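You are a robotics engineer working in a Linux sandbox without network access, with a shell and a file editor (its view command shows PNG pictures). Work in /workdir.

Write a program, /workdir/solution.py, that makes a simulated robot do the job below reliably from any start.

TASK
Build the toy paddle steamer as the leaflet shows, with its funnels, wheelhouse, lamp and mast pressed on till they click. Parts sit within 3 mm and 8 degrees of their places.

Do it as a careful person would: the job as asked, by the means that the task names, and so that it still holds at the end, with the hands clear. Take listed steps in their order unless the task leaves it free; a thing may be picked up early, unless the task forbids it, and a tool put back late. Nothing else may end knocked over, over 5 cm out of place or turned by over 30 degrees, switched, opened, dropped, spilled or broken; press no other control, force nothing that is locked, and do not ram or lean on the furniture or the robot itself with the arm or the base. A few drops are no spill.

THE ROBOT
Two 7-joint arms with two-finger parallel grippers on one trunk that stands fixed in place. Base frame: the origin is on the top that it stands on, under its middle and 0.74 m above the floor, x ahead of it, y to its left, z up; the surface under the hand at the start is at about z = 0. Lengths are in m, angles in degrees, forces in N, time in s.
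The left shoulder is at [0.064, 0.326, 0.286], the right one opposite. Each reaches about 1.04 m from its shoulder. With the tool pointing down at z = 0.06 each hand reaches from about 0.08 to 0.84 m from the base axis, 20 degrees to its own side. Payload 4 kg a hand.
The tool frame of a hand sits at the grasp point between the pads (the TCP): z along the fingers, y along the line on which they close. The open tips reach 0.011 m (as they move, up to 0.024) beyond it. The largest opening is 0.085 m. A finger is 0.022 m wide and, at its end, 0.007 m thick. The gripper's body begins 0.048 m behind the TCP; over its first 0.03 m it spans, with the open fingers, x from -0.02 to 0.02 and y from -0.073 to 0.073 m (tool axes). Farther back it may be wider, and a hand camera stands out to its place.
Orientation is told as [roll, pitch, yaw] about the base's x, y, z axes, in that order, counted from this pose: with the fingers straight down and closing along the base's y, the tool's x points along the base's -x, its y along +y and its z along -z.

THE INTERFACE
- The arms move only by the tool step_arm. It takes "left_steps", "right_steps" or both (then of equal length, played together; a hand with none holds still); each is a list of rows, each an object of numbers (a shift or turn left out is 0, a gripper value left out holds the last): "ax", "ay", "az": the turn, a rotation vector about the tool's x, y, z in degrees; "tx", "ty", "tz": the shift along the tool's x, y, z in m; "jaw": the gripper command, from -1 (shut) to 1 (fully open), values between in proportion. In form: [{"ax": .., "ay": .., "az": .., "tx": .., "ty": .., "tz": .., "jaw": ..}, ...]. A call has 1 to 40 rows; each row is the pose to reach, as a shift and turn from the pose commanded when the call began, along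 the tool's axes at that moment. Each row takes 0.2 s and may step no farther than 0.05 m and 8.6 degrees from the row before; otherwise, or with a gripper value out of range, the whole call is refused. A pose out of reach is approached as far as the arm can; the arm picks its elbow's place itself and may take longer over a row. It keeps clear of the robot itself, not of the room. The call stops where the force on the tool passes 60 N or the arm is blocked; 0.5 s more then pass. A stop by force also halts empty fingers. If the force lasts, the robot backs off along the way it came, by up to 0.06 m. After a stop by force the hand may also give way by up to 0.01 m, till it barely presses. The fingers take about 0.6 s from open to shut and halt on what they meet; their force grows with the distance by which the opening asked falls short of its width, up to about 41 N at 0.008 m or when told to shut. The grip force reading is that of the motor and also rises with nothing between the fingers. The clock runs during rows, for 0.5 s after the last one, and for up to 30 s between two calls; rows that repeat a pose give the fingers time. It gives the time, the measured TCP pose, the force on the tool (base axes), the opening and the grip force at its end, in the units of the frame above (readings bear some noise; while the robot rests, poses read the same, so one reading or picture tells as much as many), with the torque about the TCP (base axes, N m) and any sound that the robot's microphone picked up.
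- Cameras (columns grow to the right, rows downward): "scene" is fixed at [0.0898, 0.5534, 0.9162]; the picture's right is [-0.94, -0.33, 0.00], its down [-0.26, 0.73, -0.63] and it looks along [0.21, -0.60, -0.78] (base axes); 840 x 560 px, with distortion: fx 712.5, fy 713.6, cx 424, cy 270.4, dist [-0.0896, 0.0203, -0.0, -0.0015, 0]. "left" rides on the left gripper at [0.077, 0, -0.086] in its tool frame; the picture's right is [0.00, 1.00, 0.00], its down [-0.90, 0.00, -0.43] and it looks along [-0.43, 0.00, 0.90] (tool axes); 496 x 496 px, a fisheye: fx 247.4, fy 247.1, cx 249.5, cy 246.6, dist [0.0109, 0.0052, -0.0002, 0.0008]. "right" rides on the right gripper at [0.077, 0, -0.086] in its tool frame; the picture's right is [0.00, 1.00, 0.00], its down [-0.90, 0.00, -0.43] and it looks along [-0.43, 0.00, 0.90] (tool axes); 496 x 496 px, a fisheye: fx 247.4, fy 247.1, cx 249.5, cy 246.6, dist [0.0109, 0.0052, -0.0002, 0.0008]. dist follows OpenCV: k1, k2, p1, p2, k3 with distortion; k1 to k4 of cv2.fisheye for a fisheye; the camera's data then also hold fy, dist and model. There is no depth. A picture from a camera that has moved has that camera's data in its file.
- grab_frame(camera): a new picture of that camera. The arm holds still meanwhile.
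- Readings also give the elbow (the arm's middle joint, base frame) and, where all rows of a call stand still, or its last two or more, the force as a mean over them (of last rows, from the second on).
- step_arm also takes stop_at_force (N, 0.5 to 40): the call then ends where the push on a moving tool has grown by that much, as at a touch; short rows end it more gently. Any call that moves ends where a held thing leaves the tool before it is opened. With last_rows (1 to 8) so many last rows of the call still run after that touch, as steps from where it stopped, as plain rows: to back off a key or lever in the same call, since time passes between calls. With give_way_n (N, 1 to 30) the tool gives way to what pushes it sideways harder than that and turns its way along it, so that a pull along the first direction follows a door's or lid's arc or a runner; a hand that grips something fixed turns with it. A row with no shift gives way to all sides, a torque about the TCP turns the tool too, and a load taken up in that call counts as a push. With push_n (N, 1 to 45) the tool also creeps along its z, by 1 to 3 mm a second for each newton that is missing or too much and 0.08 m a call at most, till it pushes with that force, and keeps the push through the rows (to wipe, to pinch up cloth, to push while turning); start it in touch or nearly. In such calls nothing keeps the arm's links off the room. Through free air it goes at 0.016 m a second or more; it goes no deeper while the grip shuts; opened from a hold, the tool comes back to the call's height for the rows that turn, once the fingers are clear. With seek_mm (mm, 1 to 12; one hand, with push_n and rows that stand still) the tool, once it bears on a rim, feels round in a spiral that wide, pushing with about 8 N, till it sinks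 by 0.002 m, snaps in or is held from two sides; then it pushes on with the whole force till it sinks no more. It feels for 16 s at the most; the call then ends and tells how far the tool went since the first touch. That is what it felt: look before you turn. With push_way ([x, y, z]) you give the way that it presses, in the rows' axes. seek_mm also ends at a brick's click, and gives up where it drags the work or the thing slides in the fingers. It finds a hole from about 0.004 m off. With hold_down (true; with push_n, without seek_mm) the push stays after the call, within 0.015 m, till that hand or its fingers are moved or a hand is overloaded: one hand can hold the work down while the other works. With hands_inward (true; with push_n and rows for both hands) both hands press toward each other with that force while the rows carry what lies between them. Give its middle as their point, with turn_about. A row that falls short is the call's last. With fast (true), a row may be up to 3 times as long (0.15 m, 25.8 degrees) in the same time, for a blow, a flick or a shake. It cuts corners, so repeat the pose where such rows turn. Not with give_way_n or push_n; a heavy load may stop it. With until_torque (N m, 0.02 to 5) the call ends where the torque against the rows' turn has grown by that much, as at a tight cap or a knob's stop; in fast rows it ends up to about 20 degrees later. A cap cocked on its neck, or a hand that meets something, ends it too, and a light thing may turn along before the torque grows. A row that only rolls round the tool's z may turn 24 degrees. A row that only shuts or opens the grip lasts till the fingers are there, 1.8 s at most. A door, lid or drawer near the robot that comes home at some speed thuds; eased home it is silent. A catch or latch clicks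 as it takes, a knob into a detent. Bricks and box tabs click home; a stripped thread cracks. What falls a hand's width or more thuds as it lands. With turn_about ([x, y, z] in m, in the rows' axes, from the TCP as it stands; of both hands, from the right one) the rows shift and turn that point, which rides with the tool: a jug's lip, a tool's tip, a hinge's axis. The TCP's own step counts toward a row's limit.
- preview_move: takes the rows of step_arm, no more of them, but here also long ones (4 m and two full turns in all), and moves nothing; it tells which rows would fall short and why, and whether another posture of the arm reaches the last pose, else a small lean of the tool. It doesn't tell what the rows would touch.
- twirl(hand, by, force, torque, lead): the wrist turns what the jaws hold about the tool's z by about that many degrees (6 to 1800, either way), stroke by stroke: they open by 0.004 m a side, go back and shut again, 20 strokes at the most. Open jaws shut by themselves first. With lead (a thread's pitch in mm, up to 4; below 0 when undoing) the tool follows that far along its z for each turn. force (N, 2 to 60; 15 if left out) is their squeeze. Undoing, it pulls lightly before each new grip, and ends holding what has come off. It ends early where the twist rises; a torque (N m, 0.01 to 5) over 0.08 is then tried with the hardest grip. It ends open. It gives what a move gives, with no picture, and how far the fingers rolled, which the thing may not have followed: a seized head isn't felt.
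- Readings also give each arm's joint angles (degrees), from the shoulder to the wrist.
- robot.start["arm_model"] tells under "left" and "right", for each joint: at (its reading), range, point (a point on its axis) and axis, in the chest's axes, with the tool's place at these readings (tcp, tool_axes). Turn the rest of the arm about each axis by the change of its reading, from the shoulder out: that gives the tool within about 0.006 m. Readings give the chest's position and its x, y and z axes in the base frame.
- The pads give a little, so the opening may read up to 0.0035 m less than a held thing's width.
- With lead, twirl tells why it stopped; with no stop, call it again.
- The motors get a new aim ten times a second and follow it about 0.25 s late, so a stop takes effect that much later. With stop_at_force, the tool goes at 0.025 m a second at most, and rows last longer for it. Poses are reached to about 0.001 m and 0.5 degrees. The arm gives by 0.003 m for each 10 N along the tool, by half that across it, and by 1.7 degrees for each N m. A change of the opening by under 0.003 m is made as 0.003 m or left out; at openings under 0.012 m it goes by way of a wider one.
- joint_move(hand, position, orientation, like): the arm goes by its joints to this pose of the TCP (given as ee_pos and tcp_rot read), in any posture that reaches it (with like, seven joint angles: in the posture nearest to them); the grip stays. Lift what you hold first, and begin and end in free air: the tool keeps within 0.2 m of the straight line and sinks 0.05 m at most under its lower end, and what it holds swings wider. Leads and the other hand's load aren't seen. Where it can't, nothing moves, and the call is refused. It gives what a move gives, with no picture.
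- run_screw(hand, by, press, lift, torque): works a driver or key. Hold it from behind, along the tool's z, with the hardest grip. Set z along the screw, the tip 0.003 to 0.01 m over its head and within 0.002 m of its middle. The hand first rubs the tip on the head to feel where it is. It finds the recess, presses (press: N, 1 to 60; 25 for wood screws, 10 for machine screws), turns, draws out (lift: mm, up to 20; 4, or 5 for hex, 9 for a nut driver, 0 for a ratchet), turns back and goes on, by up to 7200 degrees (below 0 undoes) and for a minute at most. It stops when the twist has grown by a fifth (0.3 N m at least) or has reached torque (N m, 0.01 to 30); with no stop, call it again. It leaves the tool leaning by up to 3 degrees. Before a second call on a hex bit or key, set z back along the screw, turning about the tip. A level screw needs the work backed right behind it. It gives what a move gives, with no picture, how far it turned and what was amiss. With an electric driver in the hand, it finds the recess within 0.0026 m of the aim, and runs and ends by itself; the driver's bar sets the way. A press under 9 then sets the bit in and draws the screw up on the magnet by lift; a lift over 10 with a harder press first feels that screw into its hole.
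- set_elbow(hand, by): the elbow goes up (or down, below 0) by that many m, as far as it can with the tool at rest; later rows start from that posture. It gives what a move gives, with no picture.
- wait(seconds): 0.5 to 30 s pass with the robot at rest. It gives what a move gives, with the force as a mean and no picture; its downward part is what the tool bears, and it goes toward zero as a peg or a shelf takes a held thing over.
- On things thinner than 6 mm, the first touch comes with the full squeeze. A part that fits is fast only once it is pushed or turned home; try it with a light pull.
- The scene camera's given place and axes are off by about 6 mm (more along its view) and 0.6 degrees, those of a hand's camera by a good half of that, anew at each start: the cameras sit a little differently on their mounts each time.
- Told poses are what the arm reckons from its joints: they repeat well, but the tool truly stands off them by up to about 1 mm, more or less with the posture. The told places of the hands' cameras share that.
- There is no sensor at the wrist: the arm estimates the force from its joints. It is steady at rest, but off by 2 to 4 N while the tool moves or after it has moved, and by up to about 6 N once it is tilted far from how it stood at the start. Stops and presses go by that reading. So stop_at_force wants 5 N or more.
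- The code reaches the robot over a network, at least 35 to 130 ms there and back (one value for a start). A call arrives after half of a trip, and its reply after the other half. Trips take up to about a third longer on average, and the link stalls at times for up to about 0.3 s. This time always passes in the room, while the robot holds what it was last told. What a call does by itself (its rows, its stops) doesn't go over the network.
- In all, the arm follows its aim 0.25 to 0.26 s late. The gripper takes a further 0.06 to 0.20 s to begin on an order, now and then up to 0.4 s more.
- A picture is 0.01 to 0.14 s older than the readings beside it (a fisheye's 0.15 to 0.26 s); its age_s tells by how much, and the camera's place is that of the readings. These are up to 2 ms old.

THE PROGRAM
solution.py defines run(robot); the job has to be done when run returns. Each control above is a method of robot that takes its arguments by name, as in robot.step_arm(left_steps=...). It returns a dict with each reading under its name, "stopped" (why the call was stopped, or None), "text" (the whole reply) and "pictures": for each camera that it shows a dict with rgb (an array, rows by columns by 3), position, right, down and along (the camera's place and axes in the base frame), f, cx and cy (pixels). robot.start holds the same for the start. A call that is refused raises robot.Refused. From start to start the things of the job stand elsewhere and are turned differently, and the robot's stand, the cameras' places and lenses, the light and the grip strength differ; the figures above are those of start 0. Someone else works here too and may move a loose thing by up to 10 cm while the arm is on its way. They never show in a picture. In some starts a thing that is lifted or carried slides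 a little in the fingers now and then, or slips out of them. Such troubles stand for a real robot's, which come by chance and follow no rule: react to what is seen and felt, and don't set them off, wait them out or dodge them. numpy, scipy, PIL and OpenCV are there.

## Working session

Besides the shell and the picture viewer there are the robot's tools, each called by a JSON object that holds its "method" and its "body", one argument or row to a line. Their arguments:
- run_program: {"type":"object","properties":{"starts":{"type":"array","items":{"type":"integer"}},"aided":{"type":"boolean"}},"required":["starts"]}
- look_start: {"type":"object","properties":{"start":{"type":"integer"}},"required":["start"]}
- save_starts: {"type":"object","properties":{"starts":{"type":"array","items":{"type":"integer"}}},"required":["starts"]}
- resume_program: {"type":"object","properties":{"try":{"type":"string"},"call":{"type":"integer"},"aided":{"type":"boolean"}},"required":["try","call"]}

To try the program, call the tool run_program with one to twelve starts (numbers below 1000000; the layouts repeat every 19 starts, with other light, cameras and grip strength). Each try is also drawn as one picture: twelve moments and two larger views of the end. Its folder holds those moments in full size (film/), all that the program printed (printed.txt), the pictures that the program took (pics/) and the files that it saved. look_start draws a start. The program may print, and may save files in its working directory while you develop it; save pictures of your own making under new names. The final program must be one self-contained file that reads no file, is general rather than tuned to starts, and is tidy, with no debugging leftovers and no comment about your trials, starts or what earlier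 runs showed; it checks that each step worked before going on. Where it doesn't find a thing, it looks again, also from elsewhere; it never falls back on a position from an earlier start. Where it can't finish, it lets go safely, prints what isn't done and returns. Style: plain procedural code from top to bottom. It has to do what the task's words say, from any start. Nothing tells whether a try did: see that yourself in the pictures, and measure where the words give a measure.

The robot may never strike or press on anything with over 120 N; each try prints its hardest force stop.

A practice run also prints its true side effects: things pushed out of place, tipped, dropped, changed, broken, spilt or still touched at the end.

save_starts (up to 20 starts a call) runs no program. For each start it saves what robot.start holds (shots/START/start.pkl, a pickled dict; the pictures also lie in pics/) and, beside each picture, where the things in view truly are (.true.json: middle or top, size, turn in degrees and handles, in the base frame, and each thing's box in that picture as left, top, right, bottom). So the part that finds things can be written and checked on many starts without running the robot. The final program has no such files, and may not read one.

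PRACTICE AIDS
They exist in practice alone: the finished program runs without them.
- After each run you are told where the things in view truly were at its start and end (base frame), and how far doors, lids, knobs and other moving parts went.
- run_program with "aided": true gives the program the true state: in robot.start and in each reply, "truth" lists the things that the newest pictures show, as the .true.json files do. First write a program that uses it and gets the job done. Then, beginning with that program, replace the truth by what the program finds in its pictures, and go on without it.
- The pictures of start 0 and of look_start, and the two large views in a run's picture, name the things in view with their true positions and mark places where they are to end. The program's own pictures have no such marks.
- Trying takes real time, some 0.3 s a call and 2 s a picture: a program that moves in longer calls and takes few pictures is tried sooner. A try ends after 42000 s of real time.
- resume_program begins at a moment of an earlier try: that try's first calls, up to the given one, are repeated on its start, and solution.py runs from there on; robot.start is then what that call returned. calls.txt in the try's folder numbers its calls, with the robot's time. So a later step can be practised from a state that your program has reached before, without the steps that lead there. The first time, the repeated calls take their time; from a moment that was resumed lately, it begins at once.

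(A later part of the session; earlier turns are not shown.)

```bash
cd /workdir && ls && wc -l src/* dev/*.py && cat src/10_geometry.py src/20_shapes.py src/30_parts.py
```

```text
data
dev
pics
runs
shots
solution.py
src
start0
tab.py
    83 src/10_geometry.py
    96 src/20_shapes.py
   141 src/30_parts.py
    83 src/40_robot.py
   109 src/50_cameras.py
    79 src/55_fitting.py
    61 src/58_maps.py
   301 src/60_finding.py
   199 src/70_planning.py
   166 src/80_moving.py
   194 src/85_tracking.py
   254 src/90_building.py
    44 dev/base.py
    42 dev/cal0.py
    46 dev/cal1.py
    27 dev/col0.py
    26 dev/col1.py
    10 dev/col2.py
    21 dev/dbg.py
    23 dev/det0.py
    45 dev/det1.py
    15 dev/e1.py
    50 dev/e2.py
    37 dev/e3.py
    41 dev/e4.py
    49 dev/e5.py
    13 dev/ed.py
    28 dev/ev.py
     8 dev/leaf.py
    34 dev/lib.py
     7 dev/mk.py
    74 dev/mv.py
    29 dev/pad0.py
    13 dev/plan0.py
    22 dev/res0.py
     9 dev/res1.py
    29 dev/res2.py
    19 dev/res3.py
    36 dev/rp.py
    19 dev/sf.py
    37 dev/show.py
    55 dev/shp.py
    26 dev/shp1.py
    51 dev/shp2.py
    12 dev/white.py
    78 dev/wrap.py
  2841 total
from functools import lru_cache
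from itertools import product
from operator import itemgetter

import cv2
import numpy as np
from numpy.linalg import inv as inverse
from scipy.spatial import ConvexHull
from scipy.spatial.transform import Rotation

MM = 0.001
X, Y, Z = np.eye(3)
HANDS = ("left", "right")
DOWN = np.diag([-1.0, 1.0, -1.0, 1.0])


# ---------------------------------------------------------------- poses (4 x 4 matrices)

def shift(*vector):
    pose = np.eye(4)
    pose[:3, 3] = np.ravel(vector)
    return pose


def turn(axis, degrees):
    pose = np.eye(4)
    pose[:3, :3] = cv2.Rodrigues(unit(axis) * np.radians(degrees))[0]
    return pose


def frame(x, y, z, origin):
    pose = np.eye(4)
    pose[:3] = np.column_stack([x, y, z, origin])
    return pose


def apply(pose, points):
    return points @ pose[:3, :3].T + pose[:3, 3]


def nudge(twist, pivot):
    """A shift (first three numbers) and a rotation vector (last three) about a pivot."""
    pose = np.eye(4)
    pose[:3, :3] = cv2.Rodrigues(np.array(twist[3:], float))[0]
    pose[:3, 3] = pivot - pose[:3, :3] @ pivot + twist[:3]
    return pose


def rotation_between(a, b):
    return Rotation.from_matrix(b[:3, :3] @ a[:3, :3].T).as_rotvec()


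def gap(a, b):
    """Distance and angle (degrees) between two poses."""
    cosine = (np.sum(a[:3, :3] * b[:3, :3]) - 1) / 2
    return length(a[:3, 3] - b[:3, 3]), np.degrees(np.arccos(np.clip(cosine, -1, 1)))


def blend(a, b, share):
    return nudge(share * np.r_[b[:3, 3] - a[:3, 3], rotation_between(a, b)], a[:3, 3]) @ a


def length(vectors):
    return np.sqrt(np.sum(np.square(vectors), axis=-1))


def unit(vectors):
    vectors = np.asarray(vectors, float)
    return vectors / (length(vectors)[..., None] + 1e-12)


def angle(a, b):
    return np.degrees(np.arccos(np.clip(unit(a) @ unit(b), -1, 1)))


def heading(vector):
    return np.degrees(np.arctan2(vector[1], vector[0]))


def wrap(degrees, period=360):
    return (degrees + period / 2) % period - period / 2


# ---------------------------------------------------------------- shapes (in mm)

def along_edges(starts, ends, spacing):
    """Points spread over line segments, with the segment and the length that each stands for."""
    sizes = length(ends - starts)
    counts = np.maximum(1, np.round(sizes / spacing)).astype(int)
    which = np.repeat(np.arange(len(counts)), counts)
    share = np.concatenate([(np.arange(n) + 0.5) / n for n in counts])
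    return starts[which] + (ends - starts)[which] * share[:, None], which, (sizes / counts)[which]


def solid(corners, paint):
    """A convex piece: its corners, its faces and the edges between them."""
    corners = np.array(corners, float) * MM
    hull = ConvexHull(corners)
    normals = hull.equations[:, :3]
    edges = [[*corners[np.delete(hull.simplices[i], k)], normals[i], normals[j]]
             for i, neighbours in enumerate(hull.neighbors) for k, j in enumerate(neighbours)
             if j > i and normals[i] @ normals[j] < 0.99999]
    middle = (corners.max(0) + corners.min(0)) / 2
    return {"corners": corners[hull.vertices], "edges": np.array(edges), "paint": paint,
            "planes": np.unique(hull.equations.round(6), axis=0),
            "triangles": corners[hull.simplices], "normals": normals,
            "middle": middle, "radius": length(corners - middle).max()}


def mark(outline, normal, paint):
    """The outline of a hole or a printed patch on a face."""
    outline = np.array(outline, float) * MM
    edges = []
    for a, b in zip(outline, np.roll(outline, -1, 0)):
        edges.append([a, b, normal, unit(outline.mean(0) - (a + b) / 2)])
    return {"edges": np.array(edges), "paint": paint, "outline": outline, "normal": np.array(normal)}


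def circle(diameter, z, x=0.0, sides=28):
    around = np.linspace(0, 2 * np.pi, sides, endpoint=False)
    radius = diameter / 2 * (1 + 3.3 / sides ** 2)
    return np.column_stack([x + radius * np.cos(around), radius * np.sin(around), np.full(sides, z)])


def turned(profile, paint, x=0.0, y=0.0):
    """A round piece from (diameter, height) pairs."""
    sides = 28 if max(d for d, _ in profile) > 12 else 16
    return solid(np.vstack([circle(d, z, x, sides) for d, z in profile]) + y * Y, paint)


def slab(outline, low, high, paint):
    return solid([(x, y, z) for x, y in outline for z in (low, high)], paint)


def mirrored(half):
    return [(x, side * y) for x, y in half for side in (1, -1)]


def rounded(back, front, half_width, radius):
    arc = np.radians(np.linspace(0, 90, 5))
    return mirrored([(end + way * radius * (np.cos(a) - 1), half_width + radius * (np.sin(a) - 1))
                     for end, way in ((back, -1), (front, 1)) for a in arc])


def bore(diameter, height, paint, x=0.0):
    return [mark(circle(diameter, 0, x), -Z, paint), mark(circle(diameter, height, x), Z, paint)]


def skin_of(piece, spacing):
    """Points spread evenly over a piece's faces, with their normals."""
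    a, b, c = piece["triangles"].transpose(1, 0, 2)
    areas = np.cumsum(length(np.cross(b - a, c - a)) / 2)
    steps = np.arange(0.5, areas[-1] / spacing ** 2)
    which = np.searchsorted(areas, steps * spacing ** 2)
    u, v = np.sqrt(steps[:, None] * 0.7548777 % 1), steps[:, None] * 0.5698403 % 1
    return a[which] + u * (b - a)[which] + u * v * (c - b)[which], piece["normals"][which]


def model(solids, marks, spacing, edges_from=-np.inf, bulk=()):
    """Edge samples to see a part by, and surface samples to avoid it by. Bulk is only avoided."""
    pieces = solids + marks
    edges = np.concatenate([piece["edges"] for piece in pieces])
    owner = np.concatenate([np.full(len(piece["edges"]), i) for i, piece in enumerate(pieces)])
    samples = along_edges(edges[:, 0], edges[:, 1], spacing * MM)
    points, which, sizes = (column[samples[0][:, 2] > edges_from * MM] for column in samples)
    edges, owner = edges[which], owner[which]
    sharp = np.sum(edges[:, 2] * edges[:, 3], 1) < 0.6
    corners = np.vstack([piece["corners"] for piece in [*solids, *bulk]])
    middle = (corners.max(0) + corners.min(0)) / 2
    skins = [skin_of(piece, 2 * spacing * MM) for piece in solids]
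    skin, normals = (np.vstack(column) for column in zip(*skins))
    return {"solids": solids, "points": points, "sizes": sizes, "printed": owner >= len(solids), "sharp": sharp,
            "tangents": unit(edges[:, 1] - edges[:, 0]), "face_a": edges[:, 2], "face_b": edges[:, 3],
            "paint": solids[0]["paint"],
            "skin": skin, "normals": normals, "cloud": np.vstack([corners, skin, points[sharp][::2]]),
            "skin paints": np.repeat([piece["paint"] for piece in solids], [len(s) for s, _ in skins]),
            "corners": corners, "middle": middle, "radius": length(corners - middle).max()}


# ---------------------------------------------------------------- the kit
# Each part's frame has its origin under its socket, z up and x toward the bow.

POST = 22
HULL_TOP, DECK, SALOON, UPPER = 40.3, 10.0, 26.0, 8.0
BOARD = (150, 360, 9)
HULL_LINE = [(-117.1, 8), (-115, 19.7), (-108.8, 29), (-100, 33.8), (-80, 36.7), (-50, 37.2), (-4.8, 37.6),
             (4.8, 37.6), (40, 37.3), (70, 36.5), (95, 34.4), (120, 28.3), (140, 19.1), (154.1, 9.6), (160.2, 2)]


def hull_shape():
    layers = ((HULL_TOP, 1, 1), (8.6, 0.92, 0.934), (0, 0.85, 0.76))
    solids = [solid([(x if abs(x) < 10 else x * long, y * wide, z) for z, long, wide in layers
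                     for x, y in mirrored(HULL_LINE) if x * side > 0], "red") for side in (-1, 1)]
    solids.append(slab(mirrored([(-5, 36), (5, 36)]), 8, 31, "red"))
    solids += [peg(9.7, HULL_TOP, 100, "red", x) for x in (-POST, POST)]
    return model(solids, [], 2.5, edges_from=HULL_TOP - 1)


def axle_shape():
    def drum(diameter, ends, paint, sides):
        return solid(np.vstack([circle(diameter, y, 0, sides) for y in ends])[:, [0, 2, 1]], paint)
    wheels = [drum(51, (41.8 * side, 60.1 * side), "yellow", 28) for side in (1, -1)]
    rims = [dict(wheel, edges=wheel["edges"][np.ptp(wheel["edges"][:, :2, 1], axis=1) < MM]) for wheel in wheels]
    return model(rims + [drum(4, (-42, 42), "steel", 12)], [], 2,
                 bulk=[drum(55.5, (y - 3, y + 3), "yellow", 40) for y in (-55, -47, 47, 55)])


def post_holes(height, paint):
    return bore(11.1, height, paint, -POST) + bore(11.1, height, paint, POST)


def peg(diameter, low, high, paint, x=0.0, y=0.0):
    return turned([(diameter, low), (diameter, high - 3), (diameter - 2, high)], paint, x, y)


def deck_shape():
    stern = [(x, y) for x, y in rounded(-110.3, 0, 29, 12) if x < -50]
    plate = slab(stern + mirrored([(90, 29), (125.4, 21), (149, 6)]), 0, DECK, "tan")
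    pegs = [peg(9.7, DECK, 32, "tan", -92), peg(7.8, DECK, 20, "tan", 98), peg(7.8, DECK, 22, "tan", 131)]
    return model([plate] + pegs, post_holes(DECK, "tan"), 2)


def saloon_shape():
    return model([slab(rounded(-60, 60, 23, 8), 0, SALOON, "white")], post_holes(SALOON, "white"), 2)


def upper_deck_shape():
    return model([slab(rounded(-76, 76, 27, 12), 0, UPPER, "blue"), peg(8, UPPER, 17, "blue", -56),
                  slab(mirrored([(50.3, 5.7), (61.7, 5.7)]), UPPER, 15, "blue")],
                 post_holes(UPPER, "blue"), 1.5)


def funnel_shape():
    return model([turned([(24, 0), (24, 36)], "yellow"), turned([(15, 36), (15, 42.5), (13.3, 44.7)], "yellow")],
                 bore(11, 36, "yellow")[:1], 1.5)


def ring_shape(profile, hole, paint):
    return model([turned(profile, paint)], bore(hole, profile[-1][1], paint), 1.2)


def wheelhouse_shape():
    socket = mark([(-6.4, -6.4, 0), (6.4, -6.4, 0), (6.4, 6.4, 0), (-6.4, 6.4, 0)], -Z, "white")
    pane = ((-1, 13), (1, 13), (1, 22), (-1, 22))
    windows = [mark([(15 * side, 11 * u, z) for u, z in pane], side * X, "white") for side in (1, -1)]
    windows += [mark([(9 * u, 17 * side, z) for u, z in pane], side * Y, "white") for side in (1, -1)]
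    return model([slab(rounded(-15, 15, 17, 4), 0, 26, "glazed"), peg(8, 26, 44, "glazed")],
                 [socket] + windows, 1.3)


def lifeboat_shape():
    thwarts = [mark([(x, side * y, 13) for x, y in ((-7, 8.8), (7, 8.8), (7, 13.2), (-7, 13.2))], Z, "orange")
               for side in (1, -1)]
    return model([slab(mirrored([(-11, 11), (11, 11), (-1.3, 24.8), (1.3, 24.8)]), 0, 13, "orange")],
                 bore(9, 13, "orange") + thwarts, 1.2)


def lamp_shape():
    return model([turned([(16, 0), (16, 13.5), (14.6, 16), (9, 19.5)], "green")], bore(9, 20, "green")[:1], 1)


def mast_shape():
    return model([turned([(16, 0), (16, 19.7), (10, 23.5)], "white"), turned([(10, 23), (10, 59.5)], "white"),
                  peg(6.3, 59.5, 82, "white")], bore(9, 20, "white")[:1], 1.5)


def flag_shape():
    pennant = solid([(x, y, z) for x, z in ((-6, 1.3), (-6, 18.7), (-32, 10)) for y in (-0.9, 0.9)], "green")
    return model([turned([(13.8, 0), (13.8, 20)], "green"), pennant], bore(7.2, 20, "green"), 1)


@lru_cache(maxsize=None)
def shape_of(kind):
    buoy = [(23, 0), (26.6, 1.3), (27.8, 3.2), (27.8, 5.8), (26.6, 7.7), (23, 9)]
    rings = {"funnel top": ([(25.8, 0), (25.8, 12)], 16, "black"),
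             "roof": ([(40, 0), (40, 9)], 9, "red"),
             "orange ring": (buoy, 12, "orange"), "white ring": (buoy, 12, "white"),
             "barrel": ([(17.2, 0), (20.7, 7.5), (20.7, 12.5), (17.2, 20)], 9, "brown")}
    if kind in rings:
        return ring_shape(*rings[kind])
    if kind == "board":
        return model([slab(mirrored([(-BOARD[0], BOARD[1]), BOARD[:2]]), 0, BOARD[2], "grey")], [], 4,
                     bulk=[peg(8, 14, 21, "tan", 100, y) for y in (-260, -315)])
    if kind == "arm base":
        return model([turned([(94, 0), (94, 340)], "white")], [], 6)
    if kind == "trunk":
        return model([turned([(104, 0), (104, 90)], "grey"), slab(rounded(-150, 70, 50, 20), 85, 125, "black"),
                      turned([(40, 125), (40, 600)], "black")], [], 6)
    if kind == "leaflet":
        return model([solid([(x, y, z) for x, z in ((0, 0), (142, 270), (178, 0)) for y in (-209, 209)],
                            "paper")], [], 8)
    return {"hull": hull_shape, "axle": axle_shape, "main deck": deck_shape, "saloon": saloon_shape,
            "upper deck": upper_deck_shape, "funnel": funnel_shape, "wheelhouse": wheelhouse_shape,
            "lifeboat": lifeboat_shape, "lamp": lamp_shape, "mast": mast_shape, "flag": flag_shape}[kind]()


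ROUND = ("funnel", "funnel top", "roof", "lamp", "orange ring", "white ring", "barrel", "mast")
REVERSIBLE = ("funnel top", "roof", "orange ring", "white ring", "barrel")
TWO_ENDED = ("axle", "saloon", "lifeboat", "board")


@lru_cache(maxsize=None)
def symmetries(kind):
    """The moves, in its own frame, that leave a part looking the same."""
    spins = [turn(Z, a) for a in range(0, 360, 15 if kind in ROUND else 180 if kind in TWO_ENDED else 360)]
    if kind == "axle":
        return [spin @ turn(Y, a) for spin in spins for a in range(0, 360, 15)]
    flip = shift(2 * shape_of(kind)["middle"]) @ turn(X, 180)
    return spins + [spin @ flip for spin in spins if kind in REVERSIBLE]


def nearest_twin(kind, pose, like):
    """Of the poses in which a part looks as it does in this one, that which is turned least from another."""
    pose = min((pose @ same for same in symmetries(kind)), key=lambda twin: gap(twin, like)[1])
    if kind in ROUND + ("axle",):
        axis = Y if kind == "axle" else Z
        pose = pose @ turn(axis, np.degrees(rotation_between(pose, like) @ pose[:3, :3] @ axis))
    return pose
```

```bash
cd /workdir && cat src/40_robot.py src/50_cameras.py src/55_fitting.py
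```

```text
# ---------------------------------------------------------------- the robot's body

SIDE = {"left": 1, "right": -1}
OTHER = {"left": "right", "right": "left"}
UPPER_ARM, FOREARM, WRIST = 0.4208, 0.3143, 0.3095
OPEN = 0.085
RELEASE = 2.5 * MM


def tip_reach(opening):
    """How far the finger tips reach beyond the TCP."""
    return np.sqrt(0.0575 ** 2 - (0.037 - (OPEN - opening) / 2) ** 2) - 0.033


@lru_cache(maxsize=200)
def hand_boxes(opening):
    """The hand as boxes in the tool frame: low corners and high corners. The pads come first."""
    y, tip = opening / 2 / MM, tip_reach(opening) / MM
    outer = max(y + 32, 64)
    finger = [(-11, y, tip - 38, 11, y + 7.5, tip), (-11, y + 6, tip - 40, 11, y + 13.5, tip - 7),
              (-14, y + 3, tip - 56, 14, y + 32, tip - 41),
              (-19.5, min(y, 8 + y / 2), -62, 19.5, y + 15, tip - 38),
              (-14, y + 10, -62, 14, max(y + 32, 50), tip - 54), (-20, 0, -95, 20, outer, -50)]
    boxes = [(x0, min(s * y0, s * y1), z0, x1, max(s * y0, s * y1), z1)
             for x0, y0, z0, x1, y1, z1 in finger for s in (1, -1)]
    boxes += [(-18, -25, -90, 18, 25, -48), (-30, -38, -100, 30, 38, -85), (-39, -39, -145, 39, 39, -98),
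              (-58, -20, -125, -30, 20, -86), (62, -17, -115, 99, 17, -80), (35, -10, -125, 70, 10, -100),
              (30, -47, -178, 76, 47, -138), (-44, -44, -260, 44, 44, -145)]
    boxes = np.array(boxes) * MM
    return boxes[:, :3], boxes[:, 3:]


@lru_cache(maxsize=200)
def hand_points(opening, spacing):
    """Points that fill the hand's boxes, their corners included."""
    return np.vstack([np.stack(np.meshgrid(*(np.linspace(a, b, int((b - a) / spacing) + 2)
                                             for a, b in zip(low, high))), -1).reshape(-1, 3)
                      for low, high in zip(*hand_boxes(opening))])


def shoulder_of(hand):
    return np.array([0.06, 0.33 * SIDE[hand], 0.2857])


def posture(hand, pose, swivel=0.0):
    """Joint angles, elbow and wrist for a tool pose, with the elbow swung aside by swivel degrees."""
    shoulder = shoulder_of(hand)
    wrist = pose[:3, 3] - WRIST * pose[:3, 2]
    line = wrist - shoulder
    span = length(line)
    bend = np.arccos(np.clip((span ** 2 - UPPER_ARM ** 2 - FOREARM ** 2) / (2 * UPPER_ARM * FOREARM), -1, 1))
    lean = np.arccos(line[2] / span) - np.arctan2(FOREARM * np.sin(bend), UPPER_ARM + FOREARM * np.cos(bend))
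    upper = turn(line, swivel) @ turn(Z, heading(line)) @ turn(Y, np.degrees(lean))
    rest = (upper @ turn(Y, np.degrees(bend))).T @ pose @ np.diag([-1, -1, 1, 1])
    first, last = euler_zyz(upper), euler_zyz(rest)
    if abs(first[2]) > 90:
        first = wrap(first * [1, -1, 1] + [180, 0, 180])
    side = SIDE[hand]
    joints = np.r_[first * [-side, 1, side], np.degrees(bend), last * [side, 1, side]]
    return joints, shoulder + UPPER_ARM * upper[:3, 2], wrist


def euler_zyz(m):
    return np.degrees([np.arctan2(m[1, 2], m[0, 2]), np.arccos(np.clip(m[2, 2], -1, 1)),
                       np.arctan2(m[2, 1], -m[2, 0])])


def polar_of(hand, pose, last_joint):
    """A pose as its arm sees it: bearing, distance, height, lean (two numbers) and spin."""
    line = pose[:3, 3] - shoulder_of(hand)
    local = turn(Z, -heading(line)) @ pose
    lean = unit(np.cross(-Z, local[:3, 2])) * angle(-Z, local[:3, 2])
    spin = heading((turn(lean, -length(lean)) @ local)[:3, 0])
    near = -SIDE[hand] * last_joint
    return np.array([heading(line), length(line[:2]), pose[2, 3], *lean[:2], near + wrap(spin - near)])


def from_polar(hand, polar):
    bearing, distance, height, lean_x, lean_y, spin = polar
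    return (shift(shoulder_of(hand) * [1, 1, 0]) @ turn(Z, bearing) @ shift(distance, 0, height)
            @ turn([lean_x, lean_y, 0], np.hypot(lean_x, lean_y)) @ turn(Z, spin + 180) @ DOWN)


# ---------------------------------------------------------------- the hands' cameras

def tool_pose(reading, hand):
    pose = shift(reading[hand + "_ee_pos"])
    pose[:3, :3] = Rotation.from_euler("xyz", reading[hand + "_tcp_rot"], degrees=True).as_matrix()
    return pose @ DOWN


def pose_of(cell, hand):
    return tool_pose(cell["reading"], hand)


def view_of(picture, hand, reading):
    """A hand's picture, with where its camera and both hands were."""
    return {"hand": hand, "rgb": cv2.GaussianBlur(np.asarray(picture["rgb"], np.float32), (0, 0), 0.6),
            "told": frame(picture["right"], picture["down"], picture["along"], picture["position"]),
            "focus": np.array([picture["f"], picture["fy"]]), "centre": np.array([picture["cx"], picture["cy"]]),
            "bend": np.r_[np.array(picture["dist"])[::-1], 1], "maps": {},
            "hands": {h: (tool_pose(reading, h), reading[h + "_gripper_width"]) for h in HANDS}}


def camera_of(cell, view):
    return view["told"] @ cell["mounts"][view["hand"]]


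def project(view, camera, points):
    local = (points - camera[:3, 3]) @ camera[:3, :3]
    aside = length(local[..., :2]) + 1e-12
    off_axis = np.arctan2(aside, local[..., 2])
    scale = off_axis * np.polyval(view["bend"], off_axis ** 2) / aside
    return local[..., :2] * scale[..., None] * view["focus"] + view["centre"]


def sample(image, pixels, method=cv2.INTER_LINEAR):
    grid = np.asarray(pixels, np.float32).reshape(len(pixels), -1, 2)
    return cv2.remap(image, grid, None, method).reshape(pixels.shape[:-1] + image.shape[2:])


def behind_planes(planes, points, eye):
    """Which points a convex piece hides from the eye."""
    near, far = points @ planes[:, :3].T + planes[:, 3], planes[:, :3] @ eye + planes[:, 3]
    cut = near / (near - far + 1e-15)
    return np.where(near > far, cut, 0).max(1).clip(0) < np.where(near <= far, cut, 1).min(1).clip(None, 1)


def grazing(rays, line, radius):
    """Which rays from an eye pass through a ball at the end of a line from it."""
    return np.flatnonzero(line @ line - (rays @ line).clip(0) ** 2 < radius ** 2)


def behind_thing(thing, points, eye, margin):
    back = inverse(thing["pose"])
    points, eye = apply(back, points), apply(back, eye)
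    rays = unit(points - eye)
    hidden = np.zeros(len(points), bool)
    for piece in shape_of(thing["kind"])["solids"]:
        close = grazing(rays, piece["middle"] - eye, piece["radius"] + 2 * MM + margin)
        if len(close):
            hidden[close] |= behind_planes(piece["planes"] - [0, 0, 0, margin], points[close], eye)
    return hidden


def behind_hand(pose, opening, points, eye, own):
    """Which points a hand hides. From its own camera, only the fingers and the palm are in the way."""
    low, high = (corners.T[:, :13 if own else None, None] for corners in hand_boxes(opening))
    points, eye = (apply(inverse(pose), np.atleast_2d(given)).T[:, None] for given in (points, eye))
    first, second = ((bound - points) / (eye - points + 1e-15) for bound in (low - 0.7 * MM, high + 0.7 * MM))
    enter, leave = np.minimum(first, second).max(0), np.maximum(first, second).min(0)
    return (enter.clip(0) < leave.clip(None, 1)).any(0)


def centre_of(thing):
    return apply(thing["pose"], shape_of(thing["kind"])["middle"])


def in_sight(view, camera, points, things):
    """Which points lie in the picture, hidden neither by the hands nor by the things."""
    pixels, eye = project(view, camera, points) - view["centre"], camera[:3, 3]
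    seen, rays = (length(pixels) < 252) & (abs(pixels).max(1) < 240), unit(points - eye)
    for hand, (pose, opening) in view["hands"].items():
        if len(grazing(rays, apply(pose, -0.12 * Z) - eye, 0.16)):
            seen[seen] = ~behind_hand(pose, opening, points[seen], eye, hand == view["hand"])
    for thing in things:
        margin = thing.get("halo", -0.3 * MM)
        close = grazing(rays, centre_of(thing) - eye, shape_of(thing["kind"])["radius"] + margin)
        if len(close):
            seen[close] &= ~behind_thing(thing, points[close], eye, margin)
    return seen


def facing_edges(shape, eye):
    """The edge samples that would show from an eye (in the part's frame) if nothing hid them."""
    rays = unit(eye - shape["points"])
    a, b = np.sum(rays * shape["face_a"], 1), np.sum(rays * shape["face_b"], 1)
    crease = shape["sharp"] & (np.minimum(a, b) > 0.2)
    return np.flatnonzero(np.where(shape["printed"], a > 0.25, (a * b < 0) | crease))


def draw_edges(view, camera, shape, pose, chosen):
    """Edge samples in a picture: points, pixels, outward normals, and the pixels of edge each stands for."""
    points = apply(pose, shape["points"][chosen])
    outward = shape["face_b"][chosen] + shape["face_a"][chosen] * ~shape["printed"][chosen, None]
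    steps = np.array([0 * outward, shape["tangents"][chosen], outward]) @ pose[:3, :3].T
    pixels, along, out = project(view, camera, points + 1e-4 * steps)
    normals = unit((along - pixels)[:, ::-1] * [1, -1])
    normals *= np.where(np.sum(normals * (out - pixels), 1) < 0, -1, 1)[:, None]
    return points, pixels, normals, np.minimum(length(along - pixels) * 1e4 * shape["sizes"][chosen], 4)


# ---------------------------------------------------------------- fitting shapes to edges

TONES = np.array([[0.4, 0.4, 0.4], [1.0, -1.0, 0.0], [0.6, 0.6, -1.2]], np.float32)


def find_edges(view, pixels, normals, reach):
    """How far along each normal the likeliest edge lies (pixels), and how clear it is (0 to 1)."""
    steps = np.arange(-reach - 1, reach + 1.01, 0.25)
    line = sample(view["rgb"], pixels[:, None] + normals[:, None] * steps[:, None], cv2.INTER_CUBIC)
    slope, steps = length((line[:, 8:] - line[:, :-8]) @ TONES.T), steps[5:-5]
    peaks = slope[:, 1:-1] * (slope[:, 1:-1] >= np.maximum(slope[:, 2:], slope[:, :-2]))
    best = np.argmax(np.sqrt(peaks) * np.exp(-(steps / reach) ** 2), 1)
    return steps[best], np.clip((peaks[np.arange(len(best)), best] - 7) / 25, 0, 1)


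def freedom(things, pose, shifts, turns):
    """How far things may move together in a fit: mm along and degrees about the axes of a pose."""
    return {"things": things, "frame": pose,
            "spread": np.r_[np.ones(3) * shifts * MM, np.ones(3) * np.radians(turns)]}


def motion(pose, twist):
    return pose @ nudge(twist, np.zeros(3)) @ inverse(pose)


def among(thing, things):
    return any(thing is other for other in things)


def fit(cell, views, freedoms, reaches=(5, 3, 2, 2), calibrate=False):
    """Move things (and, a little, the cameras) till their edges lie on those in the pictures."""
    things = list({id(thing): thing for free in freedoms for thing in free["things"]}.values())
    blockers = things + [other for other in cell["things"] if not among(other, things)]
    first = len(freedoms)
    freedoms = freedoms + [freedom([], camera_of(cell, view), cell["slack"], cell["slack"] / 8) for view in views]
    freedoms += [freedom([], np.eye(4), 4 * calibrate, 0.5 * calibrate) for _ in HANDS]
    spreads = np.array([free["spread"] for free in freedoms])
    state = np.zeros(spreads.shape)
    began = [thing["pose"] for thing in things]
    movers = [[i for i in range(first) if among(thing, freedoms[i]["things"])] for thing in things]
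    for reach in reaches:
        slopes, misses, weights = [np.zeros((1, state.size))], [[0]], [[0]]
        for thing in things:
            thing["shown"] = thing["matched"] = 0
        for k, view in enumerate(views):
            own = [first + k, first + len(views) + HANDS.index(view["hand"])]
            camera = view["camera"] = camera_of(cell, view) @ nudge((state * spreads)[own].sum(0), np.zeros(3))
            for thing, moved_by in zip(things, movers):
                shape = shape_of(thing["kind"])
                chosen = facing_edges(shape, apply(inverse(thing["pose"]), camera[:3, 3]))
                chosen = chosen[in_sight(view, camera, apply(thing["pose"], shape["points"][chosen]), blockers)]
                if len(chosen) < 4:
                    continue
                points, pixels, normals, sizes = draw_edges(view, camera, shape, thing["pose"], chosen)
                miss, clear = find_edges(view, pixels, normals, reach)
                pull = np.sum((project(view, camera, points + 1e-4 * np.eye(3)[:, None]) - pixels) * normals, 2).T
                slope = np.zeros((len(chosen), *state.shape))
                for i in moved_by + own:
                    pose, sign = (camera, -1e4) if i in own else (freedoms[i]["frame"], 1e4)
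                    twists = np.hstack([pull @ pose[:3, :3], np.cross(points - pose[:3, 3], pull) @ pose[:3, :3]])
                    slope[:, i] = sign * twists * spreads[i]
                slopes.append(slope.reshape(len(chosen), -1))
                misses.append(miss + slopes[-1] @ state.ravel())
                weights.append(clear * sizes / (1 + clear @ sizes / 150))
                thing["shown"] += sizes.sum()
                thing["matched"] += sizes @ (clear * (abs(miss) < 1))
        slopes, misses, weights = np.vstack(slopes), np.concatenate(misses), np.concatenate(weights)
        for scale in (0.6, 0.35, 0.25):
            robust = weights / (1 + ((misses - slopes @ state.ravel()) / (scale * reach)) ** 2) * (2 / reach) ** 2
            doubt = np.linalg.inv(slopes.T * robust @ slopes + np.eye(state.size))
            state = (doubt @ (slopes.T @ (robust * misses))).reshape(state.shape)
        for thing, pose, moved_by in zip(things, began, movers):
            for i in reversed(moved_by):
                pose = motion(freedoms[i]["frame"], state[i] * spreads[i]) @ pose
            thing["pose"] = pose
    for hand, twist in zip(HANDS, (state * spreads)[-2:]):
        cell["mounts"][hand] = cell["mounts"][hand] @ nudge(twist, np.zeros(3))
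```

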